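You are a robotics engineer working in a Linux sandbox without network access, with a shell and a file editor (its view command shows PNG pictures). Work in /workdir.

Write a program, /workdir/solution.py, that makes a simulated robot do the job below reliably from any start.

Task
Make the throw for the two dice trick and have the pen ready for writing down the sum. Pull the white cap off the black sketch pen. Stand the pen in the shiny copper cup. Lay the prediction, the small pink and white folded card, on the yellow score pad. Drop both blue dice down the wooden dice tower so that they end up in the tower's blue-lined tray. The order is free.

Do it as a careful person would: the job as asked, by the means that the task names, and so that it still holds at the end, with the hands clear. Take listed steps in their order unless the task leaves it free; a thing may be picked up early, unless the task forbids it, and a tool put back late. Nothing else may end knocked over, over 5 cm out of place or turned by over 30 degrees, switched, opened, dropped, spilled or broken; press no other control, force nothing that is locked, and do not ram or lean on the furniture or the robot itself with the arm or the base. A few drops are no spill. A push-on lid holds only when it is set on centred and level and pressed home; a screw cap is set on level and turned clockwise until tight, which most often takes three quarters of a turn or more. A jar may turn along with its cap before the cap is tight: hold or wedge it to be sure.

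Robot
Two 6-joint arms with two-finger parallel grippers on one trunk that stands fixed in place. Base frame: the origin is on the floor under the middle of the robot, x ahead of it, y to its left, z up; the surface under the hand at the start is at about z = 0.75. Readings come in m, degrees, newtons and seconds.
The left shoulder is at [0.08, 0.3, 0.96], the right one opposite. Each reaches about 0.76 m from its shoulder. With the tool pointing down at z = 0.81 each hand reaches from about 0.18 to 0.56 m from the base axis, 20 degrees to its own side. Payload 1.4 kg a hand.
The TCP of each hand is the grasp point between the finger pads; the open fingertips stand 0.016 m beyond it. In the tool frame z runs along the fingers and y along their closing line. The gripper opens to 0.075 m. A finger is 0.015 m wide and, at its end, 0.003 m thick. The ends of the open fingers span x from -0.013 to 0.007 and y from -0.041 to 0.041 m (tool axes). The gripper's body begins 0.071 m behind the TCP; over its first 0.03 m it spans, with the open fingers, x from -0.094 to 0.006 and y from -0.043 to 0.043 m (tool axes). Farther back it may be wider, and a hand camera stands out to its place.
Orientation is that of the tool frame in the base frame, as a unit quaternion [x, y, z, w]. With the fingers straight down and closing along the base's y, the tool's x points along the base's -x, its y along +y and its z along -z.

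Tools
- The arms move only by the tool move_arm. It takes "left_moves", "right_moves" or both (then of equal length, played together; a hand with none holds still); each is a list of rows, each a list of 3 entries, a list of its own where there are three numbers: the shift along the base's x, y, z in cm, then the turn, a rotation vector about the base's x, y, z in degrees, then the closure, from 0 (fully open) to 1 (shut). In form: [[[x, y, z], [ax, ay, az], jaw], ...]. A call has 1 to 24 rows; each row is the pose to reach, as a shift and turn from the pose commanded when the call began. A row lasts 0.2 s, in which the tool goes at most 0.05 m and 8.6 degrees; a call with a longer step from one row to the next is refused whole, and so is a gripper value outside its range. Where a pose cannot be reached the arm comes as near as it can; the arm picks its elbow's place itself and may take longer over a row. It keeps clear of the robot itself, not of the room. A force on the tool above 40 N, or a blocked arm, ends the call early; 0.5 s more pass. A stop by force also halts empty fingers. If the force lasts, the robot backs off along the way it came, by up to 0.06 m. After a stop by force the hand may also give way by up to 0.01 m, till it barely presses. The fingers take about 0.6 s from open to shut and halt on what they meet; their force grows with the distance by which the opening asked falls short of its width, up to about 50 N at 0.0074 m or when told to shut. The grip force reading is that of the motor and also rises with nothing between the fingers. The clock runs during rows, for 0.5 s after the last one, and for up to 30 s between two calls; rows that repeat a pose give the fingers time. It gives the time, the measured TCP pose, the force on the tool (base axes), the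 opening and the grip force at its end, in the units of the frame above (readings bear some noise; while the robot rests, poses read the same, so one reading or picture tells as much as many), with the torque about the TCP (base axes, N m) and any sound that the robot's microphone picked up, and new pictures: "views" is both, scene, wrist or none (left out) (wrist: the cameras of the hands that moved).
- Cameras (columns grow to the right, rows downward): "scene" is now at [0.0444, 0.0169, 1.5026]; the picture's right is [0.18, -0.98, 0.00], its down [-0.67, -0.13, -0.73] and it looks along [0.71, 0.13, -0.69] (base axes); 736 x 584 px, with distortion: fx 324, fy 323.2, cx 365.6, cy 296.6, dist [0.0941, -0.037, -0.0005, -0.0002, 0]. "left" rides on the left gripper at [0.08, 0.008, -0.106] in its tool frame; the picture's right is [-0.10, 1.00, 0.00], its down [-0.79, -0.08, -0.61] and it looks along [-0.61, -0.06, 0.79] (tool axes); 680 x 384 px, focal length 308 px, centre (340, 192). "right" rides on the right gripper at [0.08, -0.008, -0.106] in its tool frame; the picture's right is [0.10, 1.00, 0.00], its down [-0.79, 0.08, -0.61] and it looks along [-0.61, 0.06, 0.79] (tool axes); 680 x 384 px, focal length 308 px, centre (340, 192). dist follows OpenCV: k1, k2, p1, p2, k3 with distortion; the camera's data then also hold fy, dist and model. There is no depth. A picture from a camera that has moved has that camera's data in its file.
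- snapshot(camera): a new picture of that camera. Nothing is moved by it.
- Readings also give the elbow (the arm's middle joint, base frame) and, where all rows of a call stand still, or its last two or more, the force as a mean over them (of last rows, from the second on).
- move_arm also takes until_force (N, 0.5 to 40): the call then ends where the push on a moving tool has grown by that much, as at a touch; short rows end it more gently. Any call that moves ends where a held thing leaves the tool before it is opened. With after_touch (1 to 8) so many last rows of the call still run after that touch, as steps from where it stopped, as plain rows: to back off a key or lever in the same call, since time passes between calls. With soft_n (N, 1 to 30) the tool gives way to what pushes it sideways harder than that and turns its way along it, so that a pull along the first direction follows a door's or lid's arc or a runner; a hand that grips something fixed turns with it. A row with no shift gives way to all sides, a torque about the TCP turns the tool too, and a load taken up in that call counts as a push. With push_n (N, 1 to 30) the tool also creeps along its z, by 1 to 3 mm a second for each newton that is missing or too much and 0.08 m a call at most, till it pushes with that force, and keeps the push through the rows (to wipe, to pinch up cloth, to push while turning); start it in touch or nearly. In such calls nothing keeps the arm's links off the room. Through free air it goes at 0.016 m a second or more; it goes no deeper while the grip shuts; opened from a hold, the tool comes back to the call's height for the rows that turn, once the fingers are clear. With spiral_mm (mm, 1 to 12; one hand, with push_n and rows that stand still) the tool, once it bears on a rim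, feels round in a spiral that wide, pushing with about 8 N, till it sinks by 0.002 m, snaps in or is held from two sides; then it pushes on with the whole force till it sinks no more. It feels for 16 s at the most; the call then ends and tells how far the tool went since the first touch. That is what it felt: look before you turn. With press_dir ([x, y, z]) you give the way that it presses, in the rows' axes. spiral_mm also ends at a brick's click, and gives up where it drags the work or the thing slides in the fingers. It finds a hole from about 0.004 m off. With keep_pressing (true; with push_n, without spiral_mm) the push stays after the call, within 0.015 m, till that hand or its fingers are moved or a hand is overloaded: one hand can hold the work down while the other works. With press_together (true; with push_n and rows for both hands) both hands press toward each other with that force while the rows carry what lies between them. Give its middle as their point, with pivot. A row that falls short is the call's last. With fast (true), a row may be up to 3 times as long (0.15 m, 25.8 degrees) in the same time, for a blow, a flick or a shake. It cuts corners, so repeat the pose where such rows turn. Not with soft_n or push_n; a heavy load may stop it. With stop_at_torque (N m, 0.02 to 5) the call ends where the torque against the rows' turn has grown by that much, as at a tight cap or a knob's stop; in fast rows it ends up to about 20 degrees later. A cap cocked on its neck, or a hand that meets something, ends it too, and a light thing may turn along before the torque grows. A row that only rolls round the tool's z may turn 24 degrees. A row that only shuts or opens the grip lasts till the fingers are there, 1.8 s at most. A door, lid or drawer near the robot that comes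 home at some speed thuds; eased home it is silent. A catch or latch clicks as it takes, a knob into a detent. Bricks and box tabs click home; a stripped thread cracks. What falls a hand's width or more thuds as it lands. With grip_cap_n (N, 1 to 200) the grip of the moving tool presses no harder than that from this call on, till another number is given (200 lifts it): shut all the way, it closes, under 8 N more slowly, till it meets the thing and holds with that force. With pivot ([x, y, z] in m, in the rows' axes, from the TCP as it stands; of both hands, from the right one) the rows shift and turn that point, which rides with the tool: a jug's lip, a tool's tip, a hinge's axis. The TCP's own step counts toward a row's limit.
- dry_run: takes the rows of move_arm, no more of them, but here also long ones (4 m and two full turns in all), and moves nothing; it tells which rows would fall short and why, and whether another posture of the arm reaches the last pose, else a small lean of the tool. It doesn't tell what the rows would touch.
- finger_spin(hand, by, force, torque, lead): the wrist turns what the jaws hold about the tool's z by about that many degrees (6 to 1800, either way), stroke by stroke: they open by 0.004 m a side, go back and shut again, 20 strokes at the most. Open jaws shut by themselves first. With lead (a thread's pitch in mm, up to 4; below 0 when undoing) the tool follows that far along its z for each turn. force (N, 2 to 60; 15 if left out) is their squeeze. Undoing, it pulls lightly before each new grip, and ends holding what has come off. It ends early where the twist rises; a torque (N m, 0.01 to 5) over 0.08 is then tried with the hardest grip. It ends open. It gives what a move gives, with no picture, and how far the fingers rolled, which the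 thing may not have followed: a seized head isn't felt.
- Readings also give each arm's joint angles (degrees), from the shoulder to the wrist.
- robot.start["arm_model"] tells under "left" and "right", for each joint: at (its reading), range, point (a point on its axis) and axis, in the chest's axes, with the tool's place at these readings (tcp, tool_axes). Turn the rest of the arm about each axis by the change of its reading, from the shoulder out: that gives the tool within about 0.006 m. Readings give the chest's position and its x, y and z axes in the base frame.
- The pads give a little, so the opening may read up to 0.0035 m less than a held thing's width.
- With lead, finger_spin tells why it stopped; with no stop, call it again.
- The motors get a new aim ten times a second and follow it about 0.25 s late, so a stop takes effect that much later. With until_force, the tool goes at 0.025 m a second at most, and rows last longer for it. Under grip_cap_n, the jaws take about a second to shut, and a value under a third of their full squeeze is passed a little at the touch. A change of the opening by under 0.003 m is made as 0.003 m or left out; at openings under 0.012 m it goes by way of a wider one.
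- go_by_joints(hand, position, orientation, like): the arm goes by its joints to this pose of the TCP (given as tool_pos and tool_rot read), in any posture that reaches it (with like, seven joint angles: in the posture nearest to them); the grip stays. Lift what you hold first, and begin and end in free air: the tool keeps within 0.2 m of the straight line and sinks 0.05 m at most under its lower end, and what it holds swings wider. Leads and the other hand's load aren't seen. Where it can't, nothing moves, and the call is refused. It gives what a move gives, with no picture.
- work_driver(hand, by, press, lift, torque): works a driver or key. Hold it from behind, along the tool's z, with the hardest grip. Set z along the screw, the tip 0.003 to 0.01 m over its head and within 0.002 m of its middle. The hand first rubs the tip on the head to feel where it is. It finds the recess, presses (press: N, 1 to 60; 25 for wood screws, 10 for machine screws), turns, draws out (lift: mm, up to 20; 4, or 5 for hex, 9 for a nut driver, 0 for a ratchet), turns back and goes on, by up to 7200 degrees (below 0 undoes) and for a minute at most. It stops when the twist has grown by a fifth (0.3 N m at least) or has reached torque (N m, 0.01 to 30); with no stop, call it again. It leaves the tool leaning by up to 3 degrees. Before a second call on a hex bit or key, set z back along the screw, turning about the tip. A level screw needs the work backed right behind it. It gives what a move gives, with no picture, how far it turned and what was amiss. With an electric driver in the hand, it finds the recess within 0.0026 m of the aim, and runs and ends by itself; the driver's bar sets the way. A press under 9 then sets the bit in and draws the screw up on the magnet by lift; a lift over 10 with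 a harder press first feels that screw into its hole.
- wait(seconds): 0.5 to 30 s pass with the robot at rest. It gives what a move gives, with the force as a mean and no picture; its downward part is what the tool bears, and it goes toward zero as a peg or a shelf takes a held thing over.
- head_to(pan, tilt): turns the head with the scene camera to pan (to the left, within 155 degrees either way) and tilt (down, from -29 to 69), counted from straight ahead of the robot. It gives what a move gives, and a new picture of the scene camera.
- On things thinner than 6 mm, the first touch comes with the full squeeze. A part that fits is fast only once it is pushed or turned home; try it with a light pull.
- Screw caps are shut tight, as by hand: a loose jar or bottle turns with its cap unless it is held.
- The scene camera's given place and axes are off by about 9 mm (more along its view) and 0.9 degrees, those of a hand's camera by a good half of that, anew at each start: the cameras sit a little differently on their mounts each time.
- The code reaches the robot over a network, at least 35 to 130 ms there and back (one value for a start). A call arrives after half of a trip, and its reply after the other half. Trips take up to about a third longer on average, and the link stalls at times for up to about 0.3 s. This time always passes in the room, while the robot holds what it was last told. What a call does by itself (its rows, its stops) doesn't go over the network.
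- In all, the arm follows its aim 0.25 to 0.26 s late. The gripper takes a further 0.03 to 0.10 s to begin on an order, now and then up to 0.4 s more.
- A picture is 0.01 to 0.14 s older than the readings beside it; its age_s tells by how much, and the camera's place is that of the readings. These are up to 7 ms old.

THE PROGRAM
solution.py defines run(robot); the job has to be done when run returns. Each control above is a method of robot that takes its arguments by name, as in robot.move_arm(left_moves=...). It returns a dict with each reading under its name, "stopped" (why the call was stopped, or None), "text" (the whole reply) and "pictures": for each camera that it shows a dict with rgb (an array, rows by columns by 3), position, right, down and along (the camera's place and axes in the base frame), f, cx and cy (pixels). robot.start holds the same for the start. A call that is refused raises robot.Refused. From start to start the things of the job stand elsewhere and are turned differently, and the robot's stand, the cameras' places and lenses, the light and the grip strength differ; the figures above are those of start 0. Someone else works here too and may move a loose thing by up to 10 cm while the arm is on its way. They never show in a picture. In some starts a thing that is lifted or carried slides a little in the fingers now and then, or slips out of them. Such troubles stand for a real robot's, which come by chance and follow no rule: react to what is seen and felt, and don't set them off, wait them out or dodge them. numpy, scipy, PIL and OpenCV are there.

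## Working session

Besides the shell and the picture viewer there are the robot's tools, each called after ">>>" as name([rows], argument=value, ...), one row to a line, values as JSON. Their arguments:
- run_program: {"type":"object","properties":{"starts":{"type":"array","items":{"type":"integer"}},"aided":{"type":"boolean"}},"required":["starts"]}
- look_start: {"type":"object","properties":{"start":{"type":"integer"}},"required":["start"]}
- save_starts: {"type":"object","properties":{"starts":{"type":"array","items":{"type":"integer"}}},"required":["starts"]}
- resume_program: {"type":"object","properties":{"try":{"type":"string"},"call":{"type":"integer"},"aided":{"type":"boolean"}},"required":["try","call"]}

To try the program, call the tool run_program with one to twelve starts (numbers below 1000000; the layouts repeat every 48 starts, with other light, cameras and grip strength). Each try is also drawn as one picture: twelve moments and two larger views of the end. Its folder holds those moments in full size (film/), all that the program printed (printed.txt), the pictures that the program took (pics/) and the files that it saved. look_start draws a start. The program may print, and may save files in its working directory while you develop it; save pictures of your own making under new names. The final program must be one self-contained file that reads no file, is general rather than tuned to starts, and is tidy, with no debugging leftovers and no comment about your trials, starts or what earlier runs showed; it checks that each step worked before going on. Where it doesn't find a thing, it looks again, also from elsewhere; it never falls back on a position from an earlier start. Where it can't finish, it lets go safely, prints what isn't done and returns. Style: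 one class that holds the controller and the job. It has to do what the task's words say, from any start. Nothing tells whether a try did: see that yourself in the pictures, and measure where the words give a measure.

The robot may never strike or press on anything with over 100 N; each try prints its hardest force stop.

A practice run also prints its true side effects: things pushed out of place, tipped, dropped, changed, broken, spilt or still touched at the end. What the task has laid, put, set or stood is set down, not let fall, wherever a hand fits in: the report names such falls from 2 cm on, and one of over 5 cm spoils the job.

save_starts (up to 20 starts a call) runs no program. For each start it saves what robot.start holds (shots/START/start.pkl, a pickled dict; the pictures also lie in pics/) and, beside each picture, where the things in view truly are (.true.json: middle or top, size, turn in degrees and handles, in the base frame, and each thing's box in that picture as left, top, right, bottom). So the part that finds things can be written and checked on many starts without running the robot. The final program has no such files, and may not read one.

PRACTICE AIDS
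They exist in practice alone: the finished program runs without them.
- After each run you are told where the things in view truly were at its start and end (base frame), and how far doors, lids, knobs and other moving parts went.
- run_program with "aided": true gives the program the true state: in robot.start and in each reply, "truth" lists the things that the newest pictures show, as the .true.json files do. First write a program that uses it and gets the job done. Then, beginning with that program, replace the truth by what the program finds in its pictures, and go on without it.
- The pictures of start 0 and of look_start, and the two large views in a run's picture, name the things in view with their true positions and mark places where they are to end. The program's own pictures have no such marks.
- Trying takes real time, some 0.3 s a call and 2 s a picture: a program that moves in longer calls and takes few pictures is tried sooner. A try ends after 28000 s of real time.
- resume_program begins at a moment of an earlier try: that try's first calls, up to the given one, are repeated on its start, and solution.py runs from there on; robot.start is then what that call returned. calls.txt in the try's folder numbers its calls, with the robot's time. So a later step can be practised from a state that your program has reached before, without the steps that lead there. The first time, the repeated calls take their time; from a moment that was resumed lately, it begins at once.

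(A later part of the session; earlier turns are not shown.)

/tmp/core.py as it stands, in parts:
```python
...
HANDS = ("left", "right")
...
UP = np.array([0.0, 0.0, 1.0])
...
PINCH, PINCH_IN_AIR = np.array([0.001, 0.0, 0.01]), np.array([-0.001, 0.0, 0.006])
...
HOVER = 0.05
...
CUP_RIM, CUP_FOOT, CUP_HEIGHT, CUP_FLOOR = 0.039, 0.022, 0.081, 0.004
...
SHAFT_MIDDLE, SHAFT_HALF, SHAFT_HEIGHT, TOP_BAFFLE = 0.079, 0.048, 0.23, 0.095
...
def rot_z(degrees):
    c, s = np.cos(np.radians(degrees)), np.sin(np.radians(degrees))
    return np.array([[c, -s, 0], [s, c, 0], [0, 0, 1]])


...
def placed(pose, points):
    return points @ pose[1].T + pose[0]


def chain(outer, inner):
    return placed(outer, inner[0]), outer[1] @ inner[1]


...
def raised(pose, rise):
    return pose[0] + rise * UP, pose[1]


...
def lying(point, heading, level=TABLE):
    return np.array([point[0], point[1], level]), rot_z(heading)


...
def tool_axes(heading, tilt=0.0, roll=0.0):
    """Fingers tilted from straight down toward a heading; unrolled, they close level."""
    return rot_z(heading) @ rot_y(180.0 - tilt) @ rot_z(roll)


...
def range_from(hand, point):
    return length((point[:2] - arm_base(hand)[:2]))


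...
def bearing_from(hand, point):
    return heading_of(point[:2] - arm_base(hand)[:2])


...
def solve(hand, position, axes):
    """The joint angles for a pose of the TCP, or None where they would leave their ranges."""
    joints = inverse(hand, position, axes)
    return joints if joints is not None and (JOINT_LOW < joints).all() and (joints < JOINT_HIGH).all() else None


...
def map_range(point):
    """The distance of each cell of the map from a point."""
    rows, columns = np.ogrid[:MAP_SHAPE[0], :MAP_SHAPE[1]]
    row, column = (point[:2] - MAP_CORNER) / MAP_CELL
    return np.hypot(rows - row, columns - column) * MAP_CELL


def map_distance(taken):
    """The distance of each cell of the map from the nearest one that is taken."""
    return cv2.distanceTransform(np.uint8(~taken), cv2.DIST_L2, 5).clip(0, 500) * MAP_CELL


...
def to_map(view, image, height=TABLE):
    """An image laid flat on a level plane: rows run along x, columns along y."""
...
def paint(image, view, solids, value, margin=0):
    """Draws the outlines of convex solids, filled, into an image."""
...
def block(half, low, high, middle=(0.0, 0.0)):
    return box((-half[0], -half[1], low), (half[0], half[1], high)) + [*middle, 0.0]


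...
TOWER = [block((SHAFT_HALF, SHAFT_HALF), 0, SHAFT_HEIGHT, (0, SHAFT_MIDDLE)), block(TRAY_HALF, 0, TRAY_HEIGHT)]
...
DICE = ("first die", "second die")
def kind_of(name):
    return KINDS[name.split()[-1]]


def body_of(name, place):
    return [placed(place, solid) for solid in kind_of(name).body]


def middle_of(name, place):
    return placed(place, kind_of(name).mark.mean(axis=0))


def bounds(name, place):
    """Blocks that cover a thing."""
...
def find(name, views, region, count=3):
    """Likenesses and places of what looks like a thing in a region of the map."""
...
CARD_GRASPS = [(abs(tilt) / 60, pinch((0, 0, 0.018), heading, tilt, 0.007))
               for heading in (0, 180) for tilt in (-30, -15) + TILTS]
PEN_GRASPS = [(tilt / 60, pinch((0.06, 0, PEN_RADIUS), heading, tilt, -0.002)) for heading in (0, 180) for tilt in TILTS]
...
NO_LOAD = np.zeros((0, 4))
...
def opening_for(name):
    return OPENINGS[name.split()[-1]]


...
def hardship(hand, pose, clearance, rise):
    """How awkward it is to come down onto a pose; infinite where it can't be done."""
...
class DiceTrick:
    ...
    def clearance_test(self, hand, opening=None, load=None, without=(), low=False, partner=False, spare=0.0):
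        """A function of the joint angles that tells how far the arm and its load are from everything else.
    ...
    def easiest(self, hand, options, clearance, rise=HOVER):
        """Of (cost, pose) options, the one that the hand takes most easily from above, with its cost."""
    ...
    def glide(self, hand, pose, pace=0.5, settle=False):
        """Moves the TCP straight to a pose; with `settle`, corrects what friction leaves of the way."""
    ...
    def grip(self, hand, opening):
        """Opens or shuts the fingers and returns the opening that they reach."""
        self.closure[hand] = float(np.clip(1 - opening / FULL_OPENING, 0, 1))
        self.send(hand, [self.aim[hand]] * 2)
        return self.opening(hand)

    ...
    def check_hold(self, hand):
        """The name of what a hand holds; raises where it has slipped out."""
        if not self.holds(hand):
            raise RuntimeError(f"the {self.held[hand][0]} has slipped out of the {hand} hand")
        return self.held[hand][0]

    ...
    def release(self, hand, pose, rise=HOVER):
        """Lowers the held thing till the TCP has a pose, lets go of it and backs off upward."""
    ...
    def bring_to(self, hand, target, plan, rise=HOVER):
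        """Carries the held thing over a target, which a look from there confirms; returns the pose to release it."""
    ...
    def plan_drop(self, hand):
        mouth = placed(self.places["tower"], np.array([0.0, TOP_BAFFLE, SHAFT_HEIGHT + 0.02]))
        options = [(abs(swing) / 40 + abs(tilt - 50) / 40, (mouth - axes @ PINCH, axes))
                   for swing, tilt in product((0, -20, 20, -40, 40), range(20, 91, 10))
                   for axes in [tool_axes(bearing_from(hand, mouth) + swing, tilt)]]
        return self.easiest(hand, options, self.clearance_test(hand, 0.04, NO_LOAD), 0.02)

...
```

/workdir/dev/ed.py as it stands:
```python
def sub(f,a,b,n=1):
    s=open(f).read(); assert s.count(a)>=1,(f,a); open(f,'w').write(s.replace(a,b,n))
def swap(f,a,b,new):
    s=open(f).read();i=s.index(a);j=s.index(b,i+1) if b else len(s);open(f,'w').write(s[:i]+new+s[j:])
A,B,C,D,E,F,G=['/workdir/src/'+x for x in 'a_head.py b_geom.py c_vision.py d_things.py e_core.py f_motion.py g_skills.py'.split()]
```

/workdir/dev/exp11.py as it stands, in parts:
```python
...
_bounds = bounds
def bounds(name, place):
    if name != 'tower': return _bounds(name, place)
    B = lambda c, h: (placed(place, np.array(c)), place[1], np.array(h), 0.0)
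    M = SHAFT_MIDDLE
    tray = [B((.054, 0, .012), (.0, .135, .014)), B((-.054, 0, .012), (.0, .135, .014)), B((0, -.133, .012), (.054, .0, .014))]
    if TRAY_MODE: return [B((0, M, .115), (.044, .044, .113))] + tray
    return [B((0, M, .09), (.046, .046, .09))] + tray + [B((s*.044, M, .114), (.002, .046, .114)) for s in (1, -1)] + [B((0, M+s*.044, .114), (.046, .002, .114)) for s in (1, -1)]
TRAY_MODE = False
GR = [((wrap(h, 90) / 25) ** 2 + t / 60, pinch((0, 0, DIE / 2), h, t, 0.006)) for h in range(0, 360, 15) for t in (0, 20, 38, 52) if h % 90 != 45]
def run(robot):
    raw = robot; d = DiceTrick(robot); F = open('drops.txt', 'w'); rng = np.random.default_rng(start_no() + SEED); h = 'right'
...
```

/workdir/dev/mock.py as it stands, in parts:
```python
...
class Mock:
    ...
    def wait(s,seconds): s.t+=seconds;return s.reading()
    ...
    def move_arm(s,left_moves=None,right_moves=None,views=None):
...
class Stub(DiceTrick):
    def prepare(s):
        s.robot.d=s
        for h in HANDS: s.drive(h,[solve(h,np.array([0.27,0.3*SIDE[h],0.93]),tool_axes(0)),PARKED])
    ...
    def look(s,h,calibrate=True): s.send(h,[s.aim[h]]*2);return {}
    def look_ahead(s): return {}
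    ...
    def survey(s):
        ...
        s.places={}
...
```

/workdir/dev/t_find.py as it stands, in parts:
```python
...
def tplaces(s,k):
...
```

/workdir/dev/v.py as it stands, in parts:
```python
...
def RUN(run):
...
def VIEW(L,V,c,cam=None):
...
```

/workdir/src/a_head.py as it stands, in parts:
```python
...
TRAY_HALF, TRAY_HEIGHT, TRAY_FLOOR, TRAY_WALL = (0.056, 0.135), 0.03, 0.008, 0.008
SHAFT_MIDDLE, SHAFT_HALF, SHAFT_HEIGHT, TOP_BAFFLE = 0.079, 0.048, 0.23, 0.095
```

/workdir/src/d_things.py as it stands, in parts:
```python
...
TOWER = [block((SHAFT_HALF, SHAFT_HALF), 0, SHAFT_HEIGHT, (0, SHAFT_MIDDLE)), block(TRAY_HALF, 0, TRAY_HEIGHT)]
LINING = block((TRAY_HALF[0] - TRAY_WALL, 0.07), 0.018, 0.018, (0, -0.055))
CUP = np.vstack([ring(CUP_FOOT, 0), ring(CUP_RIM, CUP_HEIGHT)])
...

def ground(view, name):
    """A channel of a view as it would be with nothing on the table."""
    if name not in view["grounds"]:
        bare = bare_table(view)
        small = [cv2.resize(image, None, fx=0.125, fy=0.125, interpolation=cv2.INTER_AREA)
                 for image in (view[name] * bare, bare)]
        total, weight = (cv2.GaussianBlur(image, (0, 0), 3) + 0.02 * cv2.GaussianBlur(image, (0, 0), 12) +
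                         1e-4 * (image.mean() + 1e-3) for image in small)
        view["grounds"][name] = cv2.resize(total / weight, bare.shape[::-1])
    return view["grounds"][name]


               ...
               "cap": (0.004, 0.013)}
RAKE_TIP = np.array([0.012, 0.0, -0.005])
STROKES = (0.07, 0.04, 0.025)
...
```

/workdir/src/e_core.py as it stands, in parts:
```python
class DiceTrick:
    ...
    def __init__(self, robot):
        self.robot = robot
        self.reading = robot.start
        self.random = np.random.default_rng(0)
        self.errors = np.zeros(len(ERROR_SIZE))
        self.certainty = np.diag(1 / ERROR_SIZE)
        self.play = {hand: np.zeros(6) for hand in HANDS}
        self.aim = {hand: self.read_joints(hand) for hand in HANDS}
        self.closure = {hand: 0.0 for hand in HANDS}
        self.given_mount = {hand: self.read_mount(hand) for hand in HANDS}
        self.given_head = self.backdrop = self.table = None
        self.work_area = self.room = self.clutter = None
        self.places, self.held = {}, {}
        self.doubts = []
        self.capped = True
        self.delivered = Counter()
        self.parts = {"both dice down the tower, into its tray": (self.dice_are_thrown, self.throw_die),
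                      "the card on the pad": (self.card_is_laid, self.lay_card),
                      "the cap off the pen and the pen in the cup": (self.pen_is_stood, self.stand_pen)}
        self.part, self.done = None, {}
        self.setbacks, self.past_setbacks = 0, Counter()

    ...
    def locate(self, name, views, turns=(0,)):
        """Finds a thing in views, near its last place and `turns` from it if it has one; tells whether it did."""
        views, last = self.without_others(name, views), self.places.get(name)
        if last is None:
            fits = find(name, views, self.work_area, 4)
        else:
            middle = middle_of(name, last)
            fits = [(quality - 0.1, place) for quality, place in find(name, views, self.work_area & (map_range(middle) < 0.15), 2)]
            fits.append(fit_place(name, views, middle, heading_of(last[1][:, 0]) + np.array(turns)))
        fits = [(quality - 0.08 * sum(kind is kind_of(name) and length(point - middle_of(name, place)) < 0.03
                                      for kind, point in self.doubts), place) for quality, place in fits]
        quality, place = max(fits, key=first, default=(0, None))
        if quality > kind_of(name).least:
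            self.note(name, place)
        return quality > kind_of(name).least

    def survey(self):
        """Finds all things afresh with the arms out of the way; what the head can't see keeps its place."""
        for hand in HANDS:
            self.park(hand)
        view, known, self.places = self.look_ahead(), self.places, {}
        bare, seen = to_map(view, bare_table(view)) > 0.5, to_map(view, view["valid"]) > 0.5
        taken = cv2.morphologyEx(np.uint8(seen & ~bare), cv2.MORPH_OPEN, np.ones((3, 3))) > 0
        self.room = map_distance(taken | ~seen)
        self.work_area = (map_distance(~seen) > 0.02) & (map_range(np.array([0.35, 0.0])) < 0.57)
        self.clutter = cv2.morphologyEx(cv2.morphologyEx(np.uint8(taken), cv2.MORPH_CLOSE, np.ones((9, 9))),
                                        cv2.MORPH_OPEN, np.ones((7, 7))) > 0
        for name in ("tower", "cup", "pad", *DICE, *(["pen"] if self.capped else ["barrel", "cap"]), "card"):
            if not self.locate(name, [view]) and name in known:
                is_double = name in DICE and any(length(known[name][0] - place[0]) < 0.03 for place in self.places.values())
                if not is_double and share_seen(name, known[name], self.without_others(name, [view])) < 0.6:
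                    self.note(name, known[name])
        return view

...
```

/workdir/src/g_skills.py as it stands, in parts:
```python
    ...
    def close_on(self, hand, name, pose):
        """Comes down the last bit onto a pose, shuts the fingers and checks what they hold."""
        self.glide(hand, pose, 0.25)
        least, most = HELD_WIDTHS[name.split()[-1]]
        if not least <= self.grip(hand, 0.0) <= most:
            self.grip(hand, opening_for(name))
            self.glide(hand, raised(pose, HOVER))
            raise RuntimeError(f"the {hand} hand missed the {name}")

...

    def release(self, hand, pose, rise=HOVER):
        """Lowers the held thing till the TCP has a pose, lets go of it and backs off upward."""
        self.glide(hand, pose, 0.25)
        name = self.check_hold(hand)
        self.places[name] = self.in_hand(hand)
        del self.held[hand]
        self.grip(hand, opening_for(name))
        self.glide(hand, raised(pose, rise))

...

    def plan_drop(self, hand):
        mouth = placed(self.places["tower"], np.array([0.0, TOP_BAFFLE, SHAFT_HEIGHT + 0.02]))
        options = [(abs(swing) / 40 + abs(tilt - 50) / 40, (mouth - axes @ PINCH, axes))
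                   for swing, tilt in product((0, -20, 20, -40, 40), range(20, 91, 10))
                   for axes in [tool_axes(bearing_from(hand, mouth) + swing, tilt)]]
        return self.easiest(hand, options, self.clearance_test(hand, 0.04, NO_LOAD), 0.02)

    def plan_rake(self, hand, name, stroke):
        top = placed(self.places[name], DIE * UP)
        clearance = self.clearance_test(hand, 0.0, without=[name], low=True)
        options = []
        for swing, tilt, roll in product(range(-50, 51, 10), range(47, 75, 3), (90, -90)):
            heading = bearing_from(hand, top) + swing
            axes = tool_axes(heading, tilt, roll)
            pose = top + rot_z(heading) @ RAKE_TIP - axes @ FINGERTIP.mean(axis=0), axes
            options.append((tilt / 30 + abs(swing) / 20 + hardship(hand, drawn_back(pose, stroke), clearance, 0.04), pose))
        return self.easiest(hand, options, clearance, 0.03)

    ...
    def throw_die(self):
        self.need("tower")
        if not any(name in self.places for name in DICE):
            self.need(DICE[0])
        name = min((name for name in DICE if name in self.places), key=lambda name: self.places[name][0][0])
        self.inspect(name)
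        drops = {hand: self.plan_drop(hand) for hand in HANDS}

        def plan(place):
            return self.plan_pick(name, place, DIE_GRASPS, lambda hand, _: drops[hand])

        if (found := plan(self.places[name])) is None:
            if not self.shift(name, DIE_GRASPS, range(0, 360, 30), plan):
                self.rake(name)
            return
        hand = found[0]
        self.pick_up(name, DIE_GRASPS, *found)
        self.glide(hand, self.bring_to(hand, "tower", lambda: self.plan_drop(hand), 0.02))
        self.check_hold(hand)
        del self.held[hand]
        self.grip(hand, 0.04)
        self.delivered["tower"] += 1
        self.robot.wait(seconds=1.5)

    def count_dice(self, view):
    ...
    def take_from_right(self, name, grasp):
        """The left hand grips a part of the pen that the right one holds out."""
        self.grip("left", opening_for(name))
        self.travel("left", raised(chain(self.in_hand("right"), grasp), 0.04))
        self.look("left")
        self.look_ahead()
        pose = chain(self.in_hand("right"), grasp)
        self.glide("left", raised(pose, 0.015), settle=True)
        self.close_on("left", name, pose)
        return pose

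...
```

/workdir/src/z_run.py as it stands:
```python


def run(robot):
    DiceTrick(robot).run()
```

```bash
cd /workdir; cat > /tmp/e.py <<'E'
exec(open('/workdir/dev/ed.py').read())
sub(A,'SHAFT_MIDDLE, SHAFT_HALF, SHAFT_HEIGHT, TOP_BAFFLE = 0.079, 0.048, 0.23, 0.095','SHAFT_MIDDLE, SHAFT_HALF, SHAFT_HEIGHT = 0.079, 0.048, 0.23\nBAFFLE_END = np.array([0.0, 0.089, 0.18])')
swap(D,'def bounds(name, place):','def ground','''def bounds(name, place):
    """Blocks that cover a thing; the tower's mouth is left open."""
    if name == "cup":
        return [(placed(place, (share - 1 / 6) * CUP_HEIGHT * UP), place[1], CUP_HEIGHT / 6 * UP,
                 CUP_FOOT + share * (CUP_RIM - CUP_FOOT)) for share in (1 / 3, 2 / 3, 1)]
    return [(placed(place, (solid.min(axis=0) + solid.max(axis=0)) / 2), place[1], np.ptp(solid, axis=0) / 2, 0.0)
            for solid in (OPEN_TOWER if name == "tower" else kind_of(name).body)]


''')
sub(D,'LINING = block(','''OPEN_TOWER = [block((SHAFT_HALF, SHAFT_HALF), 0, BAFFLE_END[2], (0, SHAFT_MIDDLE)), TOWER[1]] + [
    block((SHAFT_HALF, 0.001), 0, SHAFT_HEIGHT - 0.004, (0, SHAFT_HALF - 0.003)) @ rot_z(turn) + [0, SHAFT_MIDDLE, 0]
    for turn in range(0, 360, 90)]
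LINING = block(''')
swap(G,'    def plan_drop','    def plan_rake','''    def plan_drop(self, hand):
        """The die is let go as near over the top baffle's end as the hand gets, so that it comes out slowly."""
        options = []
        for fall, swing, tilt in product((0.036, 0.045, 0.055, 0.07), (0, -20, 20, -40, 40), range(20, 91, 10)):
            point = placed(self.places["tower"], BAFFLE_END + fall * UP)
            axes = tool_axes(bearing_from(hand, point) + swing, tilt)
            options.append((250 * (fall - 0.036) + abs(swing) / 40 + abs(tilt - 40) / 40, (point - axes @ PINCH, axes)))
        return self.easiest(hand, options, self.clearance_test(hand, DROP_OPENING, NO_LOAD))

''')
sub(G,'''        self.glide(hand, self.bring_to(hand, "tower", lambda: self.plan_drop(hand), 0.02))
        self.check_hold(hand)
        del self.held[hand]
        self.grip(hand, 0.04)
        self.delivered["tower"] += 1
        self.robot.wait(seconds=1.5)
''','''        self.release(hand, self.bring_to(hand, "tower", lambda: self.plan_drop(hand)), opening=DROP_OPENING)
        del self.places[name]
        self.delivered["tower"] += 1
''')
sub(G,'def release(self, hand, pose, rise=HOVER):','def release(self, hand, pose, rise=HOVER, opening=None):')
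sub(G,'''        self.grip(hand, opening_for(name))
        self.glide(hand, raised(pose, rise))''','''        self.grip(hand, opening or opening_for(name))
        self.glide(hand, raised(pose, rise))''')
sub(D,'RAKE_TIP =','DROP_OPENING = 0.03\nRAKE_TIP =')
E
python3 /tmp/e.py; cat > /tmp/p.py <<'E'
exec(open('/workdir/dev/v.py').read().split("if __name__")[0])
for run in sys.argv[1:]:
    L,V=RUN(run);c=[v['call'] for v in V if v['cam']=='scene' and not v['held']][-1];w=VIEW(L,V,c)
    seen=to_map(w,w['valid'])>.5;area=map_distance(~seen)>.012
    P=[v for v in V if 'tower' in v['places']][-1]['places']
    w['valid']=paint(w['valid'],w,body_of('tower',P['tower']),0,5)
    f=find('die',[w],area,4);print(run[4:],[(round(float(q),2),p[0][:2].round(2).tolist()) for q,p in f],end='; ')
E
OMP_NUM_THREADS=1 python3 /tmp/p.py $(ls runs | grep -E "^0(18|19|20)_"); cat dev/mock.py | head -50
```

```text
start0 [(0.3, [0.51, 0.72]), (0.28, [0.91, 0.68]), (0.22, [0.39, 0.72]), (0.24, [0.83, 0.69])]; start13 [(0.3, [0.53, 0.61]), (0.24, [0.4, 0.61]), (0.29, [0.92, 0.57]), (0.24, [0.84, 0.57])]; start18 [(0.28, [0.51, 0.68]), (0.21, [0.51, 0.72]), (0.26, [0.91, 0.65]), (0.22, [0.4, 0.68])]; start52 [(0.19, [0.4, 0.73]), (0.19, [0.4, 0.73]), (0.17, [0.34, 0.73]), (0.32, [0.28, 0.69])]; start11 [(0.23, [0.29, 0.7]), (0.24, [0.42, 0.62]), (0.22, [0.29, 0.65]), (0.22, [0.29, 0.65])]; start12 [(0.84, [0.46, -0.11]), (0.78, [0.65, -0.15]), (0.27, [0.43, 0.67]), (0.22, [0.43, 0.7])]; start16 [(0.22, [0.75, 0.7]), (0.3, [0.84, 0.7]), (0.27, [0.39, 0.73]), (0.27, [0.4, 0.73])]; start2 [(0.29, [0.45, 0.62]), (0.24, [0.32, 0.7]), (0.28, [0.85, 0.59]), (0.23, [0.33, 0.62])]; start3 [(0.23, [0.33, 0.67]), (0.27, [0.46, 0.67]), (0.21, [0.33, 0.69]), (0.26, [0.86, 0.64])]; start53 [(0.26, [0.43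, 0.64]), (0.2, [0.31, 0.71]), (0.2, [0.43, 0.68]), (0.23, [0.31, 0.66])]; start57 [(0.23, [0.34, 0.72]), (0.28, [0.4, 0.73]), (0.24, [0.34, 0.72]), (0.27, [0.31, 0.72])]; start7 [(0.19, [0.4, 0.73]), (0.25, [0.46, 0.73]), (0.24, [0.33, 0.73]), (0.24, [0.33, 0.73])]; start16001 [(0.24, [0.45, 0.68]), (0.22, [0.33, 0.68]), (0.24, [0.45, 0.68]), (0.17, [0.78, 0.65])]; start203635 [(0.78, [0.61, 0.55]), (0.24, [0.7, 0.72]), (0.3, [0.8, 0.7]), (0.29, [0.52, 0.27])]; start24824 [(0.3, [0.46, 0.67]), (0.28, [0.33, 0.67]), (0.28, [0.86, 0.64]), (0.24, [0.77, 0.64])]; start3710 [(0.26, [0.47, 0.73]), (0.19, [0.42, 0.72]), (0.2, [0.59, 0.07]), (0.21, [0.34, 0.72])]; start432058 [(0.3, [0.42, 0.67]), (0.3, [0.82, 0.64]), (0.24, [0.29, 0.67]), (0.23, [0.73, 0.64])]; start4849 [(0.22, [0.33, 0.64]), (0.24, [0.85, 0.58]), (0.25, [0.45, 0.61]), (0.2, [0.46, 0.67])]; start720015 [(0.18, [0.37, 0.72]), (0.23, [0.3, 0.72]), (0.29, [0.4, 0.73]), (0.18, [0.34, 0.72])]; start96150 [(0.24, [0.42, 0.67]), (0.21, [0.82, 0.63]), (0.19, [0.42, 0.7]), (0.24, [0.42, 0.67])]; """usage: mock.py seed0 seed1 [mode] ; kinematic mock with stubbed vision. mode: m=moves, s=slips, v=verbose"""
exec(open('/workdir/dev/t_find.py').read().split("if __name__")[0])
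exec(open('/workdir/dev/rec.py').read())
import io,contextlib
START=pickle.load(open('/workdir/shots/1/start.pkl','rb'))
WID={'die':.017,'card':.008,'pen':.0067,'barrel':.0067,'cap':.0086}
class Mock:
    class Refused(Exception): pass
    def __init__(s,layout,rng,mode):
        s.start=START;s.rng=rng;s.mode=mode;s.t=0;s.log=[0];s.hits=Counter();s.notes=[]
        s.q={h:np.delete(np.array(START[h+'_joint angles'],float),2) for h in HANDS};s.cmd={h:forward(h,s.q[h]) for h in HANDS}
        s.w={h:.075 for h in HANDS};s.P={k:tplaces(layout,k)[0] for k in('tower','cup','pad','pen','card')}
        s.P['a die'],s.P['b die']=tplaces(layout,'die');s.H={};s.got=Counter();s.moves=2*('m' in mode);s.slips=1*('s' in mode)
    def reading(s,stopped=None):
        r={'stopped':stopped,'pictures':START['pictures'],'time':s.t};s.log.append(0)
        for h in HANDS: r[h+'_joint angles']=np.insert(s.q[h],2,0);r[h+'_width']=s.w[h];r[h+'_force']=0
        return r
    def wait(s,seconds): s.t+=seconds;return s.reading()
    def land(s,h):
        n,g=s.H.pop(h);p=chain(forward(h,s.q[h]),undo(g))
        if any(m==n for m,_ in s.H.values()): return
        m=middle_of(n,p);k=n.split()[-1]
        if k=='die' and m[2]>.98 and abs(placed(undo(s.P['tower']),m)[:2]-[0,SHAFT_MIDDLE]).max()<.035: s.got['tower']+=1
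        elif k=='card' and length((m-s.P['pad'][0])[:2])<.04: s.got['pad']+=1
        elif k=='barrel' and p[1][2,0]>.8 and length((m-s.P['cup'][0])[:2])<.03: s.got['cup']+=1
        else:
            if p[0][2]>.77: s.notes.append(f'fall {n} {p[0][2]-.75:.2f}')
            hd=heading_of(p[1][:,0]);q=lying(m-rot_z(hd)@kind_of(n).mark.mean(0),hd);s.P[n]=q
            if p[0][2]>.79: s.displace(n,.03,.1)
    def displace(s,n,a,b):
        for _ in range(200):
            old=s.P[n];m=middle_of(n,old)+s.rng.uniform(a,b)*rot_z(s.rng.uniform(0,360))[:,0];hd=heading_of(old[1][:,0])+s.rng.uniform(-35,35)
            q=lying(m-rot_z(hd)@kind_of(n).mark.mean(0),hd);pts=np.vstack(body_of(n,q)+[middle_of(n,q)[None]])
            if .3<m[0] and range_from(nearer_hand(m),m)<.72 and abs(m[1])<.47 and all(solid_distance(so,pts).min()>.015 for o in s.P if o!=n for so in bounds(o,s.P[o])):
                s.P[n]=q;s.notes.append(f'moved {n} {m[:2].round(2)}');return
    def move_arm(s,left_moves=None,right_moves=None,views=None):
        h='left' if left_moves else 'right';rows=left_moves or right_moves;p0,a0=s.cmd[h];assert 0<len(rows)<=24
        prev=s.cmd[h];s.t+=.5
        for sh,tu,j in rows:
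            c=(p0+np.array(sh)/100,rot_vector(np.array(tu,float))@a0);s.t+=.2
            if length(c[0]-prev[0])>.05 or length(turn_between(prev[1],c[1]))>8.6: raise s.Refused('step')
            prev=s.cmd[h]=c;aim=inverse(h,*c)
            if aim is None: s.hits['unreach']+=1;continue
            before=forward(h,s.q[h]);s.q[h]=np.clip(s.q[h],aim-JOINT_FRICTION,aim+JOINT_FRICTION);pose=forward(h,s.q[h])
            tip=placed(pose,PINCH);want=.075*(1-j)
            if want>.02 and h in s.H: s.land(h)
            if j==1 and s.w[h]>.02:
                held={n:chain(forward(o,s.q[o]),undo(g)) for o,(n,g) in s.H.items()}
                for n,p in {**s.P,**held}.items():
                    if n.split()[-1] in WID and min(solid_distance(so,tip[None])[0] for so in bounds(n,p))<.006:
```

```bash
cd /workdir; cat > solution.py <<'E'
import numpy as np
def show(r):
    print(r.get('time'), r.get('right_tool_pos'), r.get('right_tool_rot'), r.get('right_width'), r.get('right_gripper_force'), [(t['centre'], t['yaw'], t.get('tilt')) for t in r['truth'] if 'blue die' in t['name']])
def run(robot):
    show(robot.start); r = robot.move_arm(right_moves=[[[0,0,0],[0,0,0],1]]*2, views='wrist'); show(r); robot.head_to(pan=150, tilt=-25)
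E
cat dev/t_slide.py
```

```text
exec(open('/workdir/dev/v.py').read().split("if __name__")[0])
NM={'die':'blue die','card':'folded card','pen':'sketch pen','barrel':'sketch pen','cap':'pen cap'}
CT={'die':[0,0,.009],'card':[0,0,0],'pen':[.064,0,.005],'barrel':[.064,0,.005],'cap':[0,0,.005]}
for run in sys.argv[1:]:
    L,V=RUN(run);s=run
    # frame offset from the pad/cup/tower
    offs=[]
    for v in V[8:]:
        for t in L[v['call']][2].get('truth',[]):
            for n,k in (('conjuring cup','cup'),('score pad','pad')):
                if t['name'].endswith(n) and k in v['places']: offs.append(np.r_[v['places'][k][0][:2],np.array(t['centre'][:2])])
    last=None
    for v in V:
        for h,(n,g) in v['held'].items():
            k=n.split()[-1];p=chain(v['poses'][h],undo(g));c=placed(p,np.array(CT[k]))
            T=[t for t in L[v['call']][2].get('truth',[]) if t['name'].endswith(NM[k])]
            if not T or v['cam']=='scene': continue
            t=min(T,key=lambda t:length(t['centre']-c));d=((t['centre']-c)@v['poses'][h][1]*1e3).round().astype(int).tolist()
            if last!=(n,h): s+=f"\n  {n} {h[0]}"
            last=(n,h);s+=f" #{v['call']}{d}w{L[v['call']][2][h+'_width']*1e3:.1f}".replace(', ',',')
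    print(s)
```

>>> resume_program(try="024_start53", call=106, aided=true)

```text
start 53: the program ran to its end; ended at 152 s after 2 calls; force stops 0; side effects: die is still touched; picture: runs/026_start53/film.png
truly, at the start (base frame, m): black sketch pen middle [0.395, 0.044, 0.755], turned -85.0 degrees; folded card middle [0.49, 0.09, 0.75], turned -155.0 degrees; score pad middle [0.635, 0.203, 0.754], turned 90.0 degrees; blue die middle [0.458, -0.056, 0.759], turned 126.0 degrees; dice tower middle [0.601, -0.247, 0.865], turned -107.0 degrees; blue die middle [0.653, -0.044, 0.759], turned -161.0 degrees; conjuring cup middle [0.389, 0.186, 0.79], turned 121.0 degrees; pen cap middle [0.39, 0.101, 0.755], turned -85.0 degrees; folded card leaf middle [0.487, 0.096, 0.764], turned to 0.3 degrees (shut -50.0, open 120.0); dice drawer middle [0.479, 0.5, 0.643], slid to 0.0 (shut 0.0, open 0.3); white die middle [0.585, 0.595, 0.758], turned -40.0 degrees; paper drawer middle [0.479, -0.6, 0.643], slid to 0.0 (shut 0.0, open 0.3); dice tray middle [0.395, 0.685, 0.769], turned -88.0 degrees; white die middle [0.615, 0.65, 0.758], turned -110.0 degrees
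truly, at the end (base frame, m): black sketch pen middle [0.395, 0.044, 0.755], turned -85.0 degrees; score pad middle [0.635, 0.203, 0.754], turned 90.0 degrees; blue die middle [0.53, -0.188, 0.812], turned 59.0 degrees; dice tower middle [0.601, -0.247, 0.865], turned -107.0 degrees; blue die middle [0.502, -0.18, 0.765], turned 71.0 degrees; folded card leaf middle [0.487, 0.096, 0.764], turned to 0.3 degrees (shut -50.0, open 120.0); dice tray middle [0.395, 0.685, 0.769], turned -88.0 degrees; card box tongue middle [0.844, -0.286, 0.769], turned to -7.0 degrees (shut 0.0, open 95.0); card box flap middle [0.843, -0.285, 0.758], turned to 37.0 degrees (shut 0.0, open 90.0); playing card middle [0.857, -0.034, 0.771], turned -83.0 degrees; card box middle [0.874, -0.327, 0.76], turned -144.0 degrees; conjuring cup middle [0.389, 0.186, 0.79], turned 121.0 degrees
truly, parts that move: folded card leaf turns from -50 (shut) to 120 (open) degrees: 0.3 at the start, 0.3 to 0.3 on the way, 0.3 at the end; dice drawer slides from 0 (shut) to 300 (open) mm: 0 at the start, 0 to 0 on the way, 0 at the end; paper drawer slides from 0 (shut) to 300 (open) mm: 0 at the start, 0 to 0 on the way, 0 at the end; card box tongue turns from 0 (shut) to 95 (open) degrees: -7 at the start, -7 to -7 on the way, -7 at the end; card box flap turns from 0 (shut) to 90 (open) degrees: 37 at the start, 37 to 37 on the way, 37 at the end
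148.0 [0.5268, -0.187, 0.8235] [0.715, 0.699, -0.026, -0.015] 0.0184 54.0 [([0.529, -0.188, 0.812], 35.0, 90), ([0.502, -0.18, 0.765], 71.0, 180)]
148.9 [0.5269, -0.187, 0.8236] [0.715, 0.699, -0.026, -0.015] 0.0184 53.7 [([0.529, -0.188, 0.812], 41.0, 90), ([0.502, -0.18, 0.765], 71.0, 180)]
```

```bash
cd /workdir; cat > /tmp/e.py <<'E'
exec(open('/workdir/dev/ed.py').read())
sub(E,'self.work_area = self.room = self.clutter = None','self.table_top = self.work_area = self.room = self.clutter = None')
sub(E,'''        if last is None:
            fits = find(name, views, self.work_area, 4)
        else:
            middle = middle_of(name, last)
            fits = [(quality - 0.1, place) for quality, place in find(name, views, self.work_area & (map_range(middle) < 0.15), 2)]
''','''        region = self.table_top if name in DICE else self.work_area
        if last is None:
            fits = find(name, views, region, 4)
        else:
            middle = middle_of(name, last)
            fits = [(quality - 0.1, place) for quality, place in find(name, views, region & (map_range(middle) < 0.15), 2)]
''')
sub(E,'''        self.work_area = (map_distance(~seen) > 0.02) & (map_range(np.array([0.35, 0.0])) < 0.57)
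''','''        self.table_top = map_distance(~seen) > 0.012
        self.work_area = (map_distance(~seen) > 0.02) & (map_range(np.array([0.35, 0.0])) < 0.57)
''')
sub(G,'''        self.look("left")
        self.look_ahead()
''','''        self.look("left")
''')
E
python3 /tmp/e.py; sed -n 50,120p dev/mock.py
```

```text
                    if n.split()[-1] in WID and min(solid_distance(so,tip[None])[0] for so in bounds(n,p))<.006:
                        s.P.pop(n,None);g=chain(undo(p),pose)
                        if n=='pen' and n in held: s.H['right']=('barrel',s.H['right'][1]);n,g='cap',chain(undo(CAP_SEAT),g)
                        s.H[h]=(n,g);break
            s.w[h]=WID[s.H[h][0].split()[-1]] if h in s.H else want
            sp=arm_spheres(h,s.q[h],hand_spheres(s.w[h],s.d.mount(h)));o=HANDS[h=='left']
            for n,p in list(s.P.items()):
                gap=min((solid_distance(so,sp[:,:3])-sp[:,3]).min() for so in bounds(n,p))
                if n.endswith('die') and j==1 and h not in s.H and gap<.004: s.P[n]=(p[0]+(pose[0]-before[0])*[1,1,0],p[1])
                elif gap<-.002 and not(n=='card' and s.w[h]>.02): s.hits[f"{n}#{len(s.log)}"]+=1
                if s.moves and n!='tower' and length(tip-middle_of(n,p))<.09 and pose[0][2]<before[0][2]-.003 and s.rng.random()<.05 and length((tip-middle_of(n,p))[:2])<.06: s.moves-=1;s.displace(n,.07,.1)
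            so=arm_spheres(o,s.q[o],hand_spheres(s.w[o],s.d.mount(o)))
            if (cdist(sp[:,:3],so[:,:3])-sp[:,3:]-so[:,3]).min()<0: s.hits['partner']+=1
            if (sp[:,2]-sp[:,3]).min()<.742: s.hits['table']+=1
            if s.slips and h in s.H and pose[0][2]>.79 and s.rng.random()<.008: s.slips-=1;s.land(h);s.w[h]=0;return s.reading('left the tool')
        return s.reading()
class Stub(DiceTrick):
    def prepare(s):
        s.robot.d=s
        for h in HANDS: s.drive(h,[solve(h,np.array([0.27,0.3*SIDE[h],0.93]),tool_axes(0)),PARKED])
        s.clutter=np.zeros(MAP_SHAPE,bool);s.room=None
    def look(s,h,calibrate=True): s.send(h,[s.aim[h]]*2);return {}
    def look_ahead(s): return {}
    def truth(s,n):
        P=s.robot.P
        if n in DICE:
            c=[p for k,p in P.items() if k.endswith('die') and not any(o in DICE and o!=n and length(q[0]-p[0])<.012 for o,q in s.places.items())]
            return min(c,key=lambda p:length(p[0]-s.places[n][0]) if n in s.places else 0,default=None)
        return P.get(n) or (P.get('pen') if n=='barrel' else None)
    def without_others(s,n,v): return []
    def locate(s,n,views,turns=0):
        p=s.truth(n)
        if p is not None: s.places[n]=(p[0]+s.robot.rng.normal(0,.0007,3)*[1,1,0],p[1])
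        return p is not None
    def watch(s,h,n,calibrate=True,turns=0):
        s.look(h)
        for o in list(s.places): s.locate(o,[])
        return [{}] if s.locate(n,[]) else s.doubt(n)
    def survey(s):
        for h in HANDS: s.park(h)
        s.places={}
        for n in("tower","cup","pad",*DICE,*(["pen"] if s.capped else ["barrel","cap"]),"card"): s.locate(n,[])
        taken=np.zeros(MAP_SHAPE,bool);P=map_points(np.argwhere(~taken))+0.001*UP
        for so in s.obstacles(): taken|=(solid_distance(so,P)<0.002).reshape(MAP_SHAPE)
        taken|=((P[:,0]<.27)|(P[:,0]>.85)|(abs(P[:,1])>.5)).reshape(MAP_SHAPE);s.room=map_distance(taken);return {}
    def count_dice(s,v): return s.robot.got['tower']
    def share_covered(s,v): return s.robot.got['pad']
    def standing_likeness(s,v): return s.robot.got['cup']
    def refit_held(s,*a,**k): pass
def fit_place(n,v,m,h): return 0,M.P.get('pen') or lying(m,0)
def likeness(*a): return float('pen' in M.P)
if __name__=='__main__':
  mode=(sys.argv+[''])[3]
  for seed in range(int(sys.argv[1]),int(sys.argv[2])):
    M=Mock(seed%20,np.random.default_rng(seed),mode);d=Stub(M);out=io.StringIO()
    if 'v' in mode: instrument(d,M,sys.stdout)
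    with contextlib.redirect_stdout(out): d.run()
    ok=[M.got[k] for k in('tower','pad','cup')]==[2,1,1];S=Counter(l[9:] for l in out.getvalue().splitlines() if l.startswith('Setb'))
    if not ok or M.hits or 'q' not in mode: print(seed,'ok' if ok else 'FAIL',f'{M.t:.0f}s',dict(M.hits) or '',dict(S) or '',*M.notes,flush=True)
```

```bash
cd /workdir; sed -i 's/m\[2\]>.98 and/m[2]>.955 and/' dev/mock.py; cat > /tmp/p.py <<'E'
import sys;sys.argv=['x','0','0']
exec(open('/workdir/dev/mock.py').read().split("if __name__=='__main__':\n  mode")[0])
for seed in range(20):
    M=Mock(seed,np.random.default_rng(seed),'');d=Stub(M);d.prepare();d.survey();s=f'{seed}:'
    for h in HANDS:
        c,p=d.plan_drop(h)
        if p is not None: s+=f" {h[0]} z{(placed(p,PINCH)[2]-.75)*1e3:.0f} t{np.degrees(np.arccos(-p[1][2,2])):.0f} gap{d.clearance_test(h,DROP_OPENING,NO_LOAD)(solve(h,*p))*1e3:.0f}"
    print(s,end='; ')
E
OMP_NUM_THREADS=1 python3 /tmp/p.py
```

```text
0: r z216 t60 gap3; 1: r z216 t50 gap6; 2: l z250 t90 gap14 r z216 t40 gap7; 3: r z216 t40 gap10; 4: l z235 t80 gap6 r z216 t50 gap7; 5: r z216 t60 gap10; 6: l z235 t80 gap5 r z216 t40 gap9; 7: l z235 t80 gap6 r z216 t70 gap2; 8: r z216 t50 gap8; 9: r z216 t40 gap10; 10: r z216 t40 gap11; 11: r z216 t30 gap6; 12: l z235 t80 gap6 r z216 t40 gap12; 13: r z216 t50 gap7; 14: r z216 t50 gap7; 15: l z216 t60 gap3 r z225 t60 gap9; 16: r z216 t40 gap8; 17: r z216 t40 gap9; 18: r z216 t60 gap10; 19: r z216 t40 gap9; 
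```

```bash
cd /workdir; cat > /tmp/e.py <<'E'
exec(open('/workdir/dev/ed.py').read())
sub(G,'product((0.036, 0.045, 0.055, 0.07), (0, -20, 20, -40, 40), range(20, 91, 10))','product((0.036, 0.043, 0.055, 0.07), range(-40, 41, 10), range(20, 91, 5))')
sub(G,'self.clearance_test(hand, DROP_OPENING, NO_LOAD))','self.clearance_test(hand, DROP_OPENING, NO_LOAD, spare=0.003))')
E
python3 /tmp/e.py; time OMP_NUM_THREADS=1 python3 /tmp/p.py; (OMP_NUM_THREADS=1 python3 dev/mock.py 0 10 > /tmp/a 2>&1 & OMP_NUM_THREADS=1 python3 dev/mock.py 10 20 m > /tmp/b 2>&1; wait); cat /tmp/a /tmp/b | cut -c1-200
```

```text
0: r z216 t65 gap7; 1: r z216 t50 gap9; 2: l z250 t90 gap14 r z216 t40 gap9; 3: r z216 t40 gap10; 4: l z235 t80 gap6 r z216 t45 gap10; 5: r z216 t55 gap13; 6: l z235 t75 gap7 r z216 t40 gap9; 7: l z235 t75 gap10 r z216 t65 gap7; 8: r z216 t50 gap8; 9: r z216 t40 gap10; 10: r z216 t40 gap11; 11: r z216 t25 gap8; 12: l z235 t80 gap6 r z216 t40 gap12; 13: r z216 t50 gap7; 14: r z216 t45 gap9; 15: l z223 t60 gap8 r z223 t60 gap8; 16: r z216 t40 gap8; 17: r z216 t40 gap9; 18: r z216 t60 gap10; 19: r z216 t40 gap9; 0 ok 302s  
1 ok 222s  
2 ok 214s  
3 ok 273s  
4 ok 226s  
5 ok 221s  
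6 ok 220s  
7 ok 216s  
8 ok 219s  
9 ok 224s  
10 ok 258s  {'the right hand missed the pen': 1} moved pen [0.4  0.04]
11 ok 240s  {'the first die has been moved': 1} moved a die [ 0.44 -0.08] moved cup [0.46 0.05]
12 ok 301s {'tower#2': 1} {'the first die has been moved': 1, 'the pen has been moved': 1} moved b die [ 0.73 -0.16] moved pen [0.44 0.13]
13 FAIL 392s  {'no hand can take the card': 8, 'the pen has been moved': 1} moved pad [0.65 0.11] moved pen [0.53 0.04]
14 ok 261s  {'the first die has been moved': 1, 'the card has been moved': 1} moved b die [0.48 0.03] moved card [0.43 0.29]
15 ok 266s  {'the first die has been moved': 1} moved b die [0.45 0.  ] moved cup [0.33 0.43]
16 ok 305s  {'the first die has been moved': 2} moved b die [ 0.61 -0.02] moved b die [ 0.52 -0.05]
17 ok 217s   moved cup [0.34 0.17]
18 ok 393s  {'the first die has been moved': 1} moved b die [0.72 0.04] moved b die [0.72 0.02]
19 ok 310s  {'the first die has been moved': 1, "the left hand can't get to the pad": 1} moved a die [0.51 0.13] moved pad [0.62 0.32]
real	0m19.631s
user	0m18.074s
sys	0m1.547s
```

```bash
cd /workdir; OMP_NUM_THREADS=1 python3 dev/mock.py 13 14 mv 2>&1 | grep -v "locate\|glide" | awk '/lay_card/{on=1} on' | cut -c1-150 | head -30;  OMP_NUM_THREADS=1 python3 dev/mock.py 13 14 mv 2>&1 | grep "locate \(cup\|card\|pad\|pen\|tower\)" | awk '{print $2,$6,$7}' | sort | uniq -c | sort -rn | awk '!s[$2]++'
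```

```text
 > lay_card  #55
  > need pad card #55
  > inspect card #55
   travel left [509, 181, 878]h-14t15 ->  err [-0.0, 0.0, -0.0] F 0 #55 0.1s
  plan_pick card [572, 173, 750]h-60 [14]  -> [left,[-6, 0, 23]h0t42]  #56 0.1s
  > pick_up card [14] left [-6, 0, 23]h0t42 #57
   grip left 0.048 -> 0.048  #57 0.0s
   travel left [569, 178, 823]h-60t42 ->  err [-0.0, 0.0, -0.0] F 0 #58 0.1s
   > close_on left card [567, 177, 773]h-60t42 #63
    grip left 0 -> 0.008  #64 0.0s
  > bring_to left pad  #66
   travel left [653, 36, 833]h-30t42 ->  err [-0.0, 0.0, -0.0] F 0 #66 0.1s
  > release left [654, 37, 783]h-30t42 #71
   grip left 0.048 -> 0.048  #72 0.0s
 > survey  #74
 count_dice {} -> 2  #75 0.0s
 share_covered {} -> 0  #75 0.0s
 travel left [512, 148, 891]h-18t30 ->  err [-0.0, 0.0, -0.0] F 0 #76 0.1s
 share_covered {} -> 0  #77 0.0s
 > lay_card  #78
  > need pad card #78
  > inspect card #78
   travel left [530, 82, 893]h-24t30 ->  err [-0.0, 0.0, -0.0] F 0 #78 0.1s
  plan_pick card [660, 31, 750]h-30 [14]  ->   #79 0.0s
  > shift card [14]   #80
   plan_pick card [376, 0, 750]h0 [14]  -> [left,[-6, 0, 23]h0t42]  #79 0.1s
   plan_pick card [376, 0, 750]h45 [14]  -> [left,[-6, 0, 23]h0t42]  #79 0.1s
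   plan_pick card [376, 0, 750]h90 [14]  ->   #79 0.1s
   plan_pick card [376, 0, 750]h135 [14]  ->   #79 0.1s
   plan_pick card [376, 0, 750]h180 [14]  -> [left,[6, 0, 23]h-180t42]  #79 0.1s
     17 cup [359, 101,
     16 tower [615, -374,
     11 card [660, 31,
     10 pen [451, -20,
     10 pad [648, 113,
```

```bash
cd /workdir; cat > /tmp/p.py <<'E'
import sys;sys.argv=['x','0','0']
exec(open('/workdir/dev/mock.py').read().split("if __name__=='__main__':\n  mode")[0])
for k in('card','pen','pad','cup','die'):
    P=np.array([[*middle_of(k,p)[:2],min(range_from(h,middle_of(k,p)) for h in HANDS),range_from('left',middle_of(k,p))] for s in range(20) for p in tplaces(s,k)]);print(k,P.min(0).round(2),P.max(0).round(2))
print([ (round(range_from('left',tplaces(s,'card')[0][0]),2)) for s in range(20)])
M=Mock(0,np.random.default_rng(0),'');d=Stub(M);d.prepare();d.places={}
for name,G,op in(('card',CARD_GRASPS,.048),('pen',PEN_GRASPS,.036)):
  cl=d.clearance_test('left',op,NO_LOAD,low=True)
  for r in(.5,.53,.56,.59,.62,.65,.68):
    print(name,r,''.join('#' if any(np.isfinite(hardship('left',chain(lying(np.array([.06+r,.3,0])-rot_z(hd)@kind_of(name).mark.mean(0),hd),g),cl,HOVER)) for _,g in G) else '.' for hd in range(0,360,10)))
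E
OMP_NUM_THREADS=1 python3 /tmp/p.py
```

```text
card [0.38 0.09 0.32 0.32] [0.58 0.38 0.53 0.53]
pen [0.34 0.05 0.32 0.32] [0.44 0.15 0.46 0.46]
pad [0.54 0.02 0.49 0.49] [0.73 0.27 0.68 0.68]
cup [0.3  0.1  0.24 0.24] [0.54 0.4  0.48 0.48]
die [ 0.36 -0.15  0.38  0.42] [0.76 0.16 0.72 0.82]
[0.52, 0.37, 0.37, 0.48, 0.39, 0.48, 0.4, 0.46, 0.45, 0.4, 0.44, 0.36, 0.32, 0.53, 0.42, 0.41, 0.47, 0.44, 0.51, 0.37]
card 0.5 ####################################
card 0.53 #########.#################.########
card 0.56 ########...###############...#######
card 0.59 #######.....#############.....######
card 0.62 ######.......###########.......#####
card 0.65 #####.........#########.........####
card 0.68 ###.............#####.............##
pen 0.5 ####################################
pen 0.53 #########.#################.########
pen 0.56 ########....#############....#######
pen 0.59 ######.......###########.......#####
pen 0.62 #####.........#########.........####
pen 0.65 ###...............#...............##
pen 0.68 ....................................
```

```bash
cd /workdir; ls; ls src dev; wc -l src/*; cat dev/build.sh
```

```text
__pycache__
dev
pics
runs
shots
solution.py
src
start0
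view
dev:
__pycache__
build.sh
c_cup.py
camerr.py
dsim.py
ed.py
exp1.py
exp10.py
exp11.py
exp2.py
exp3.py
exp4.py
exp5.py
exp6.py
exp7.py
exp8.py
exp9.py
exp_base.py
featt.py
fing.pkl
fing0.py
fit0.py
fit1.py
kin.py
lg.sh
load.py
mk.sh
mock.py
mont.py
reach.py
rec.py
reg0.py
summ.py
t_count.py
t_cup.py
t_d2.py
t_drop.py
t_find.py
t_fing.py
t_pad.py
t_plan.py
t_slide.py
util.py
v.py

src:
a_head.py
b_geom.py
c_vision.py
d_things.py
e_core.py
f_motion.py
g_skills.py
z_run.py
   63 src/a_head.py
  210 src/b_geom.py
  192 src/c_vision.py
  247 src/d_things.py
  285 src/e_core.py
  158 src/f_motion.py
  429 src/g_skills.py
    4 src/z_run.py
 1588 total
#!/bin/bash
# usage: build.sh [extra dev files]; concatenates the sources
cd /workdir; cat src/[a-y]_*.py > /tmp/core.py
if [ $# -eq 0 ]; then cat /tmp/core.py src/z_run.py > solution.py; else cat /tmp/core.py dev/rec.py "$@" > solution.py; fi
python3 -m py_compile solution.py
```

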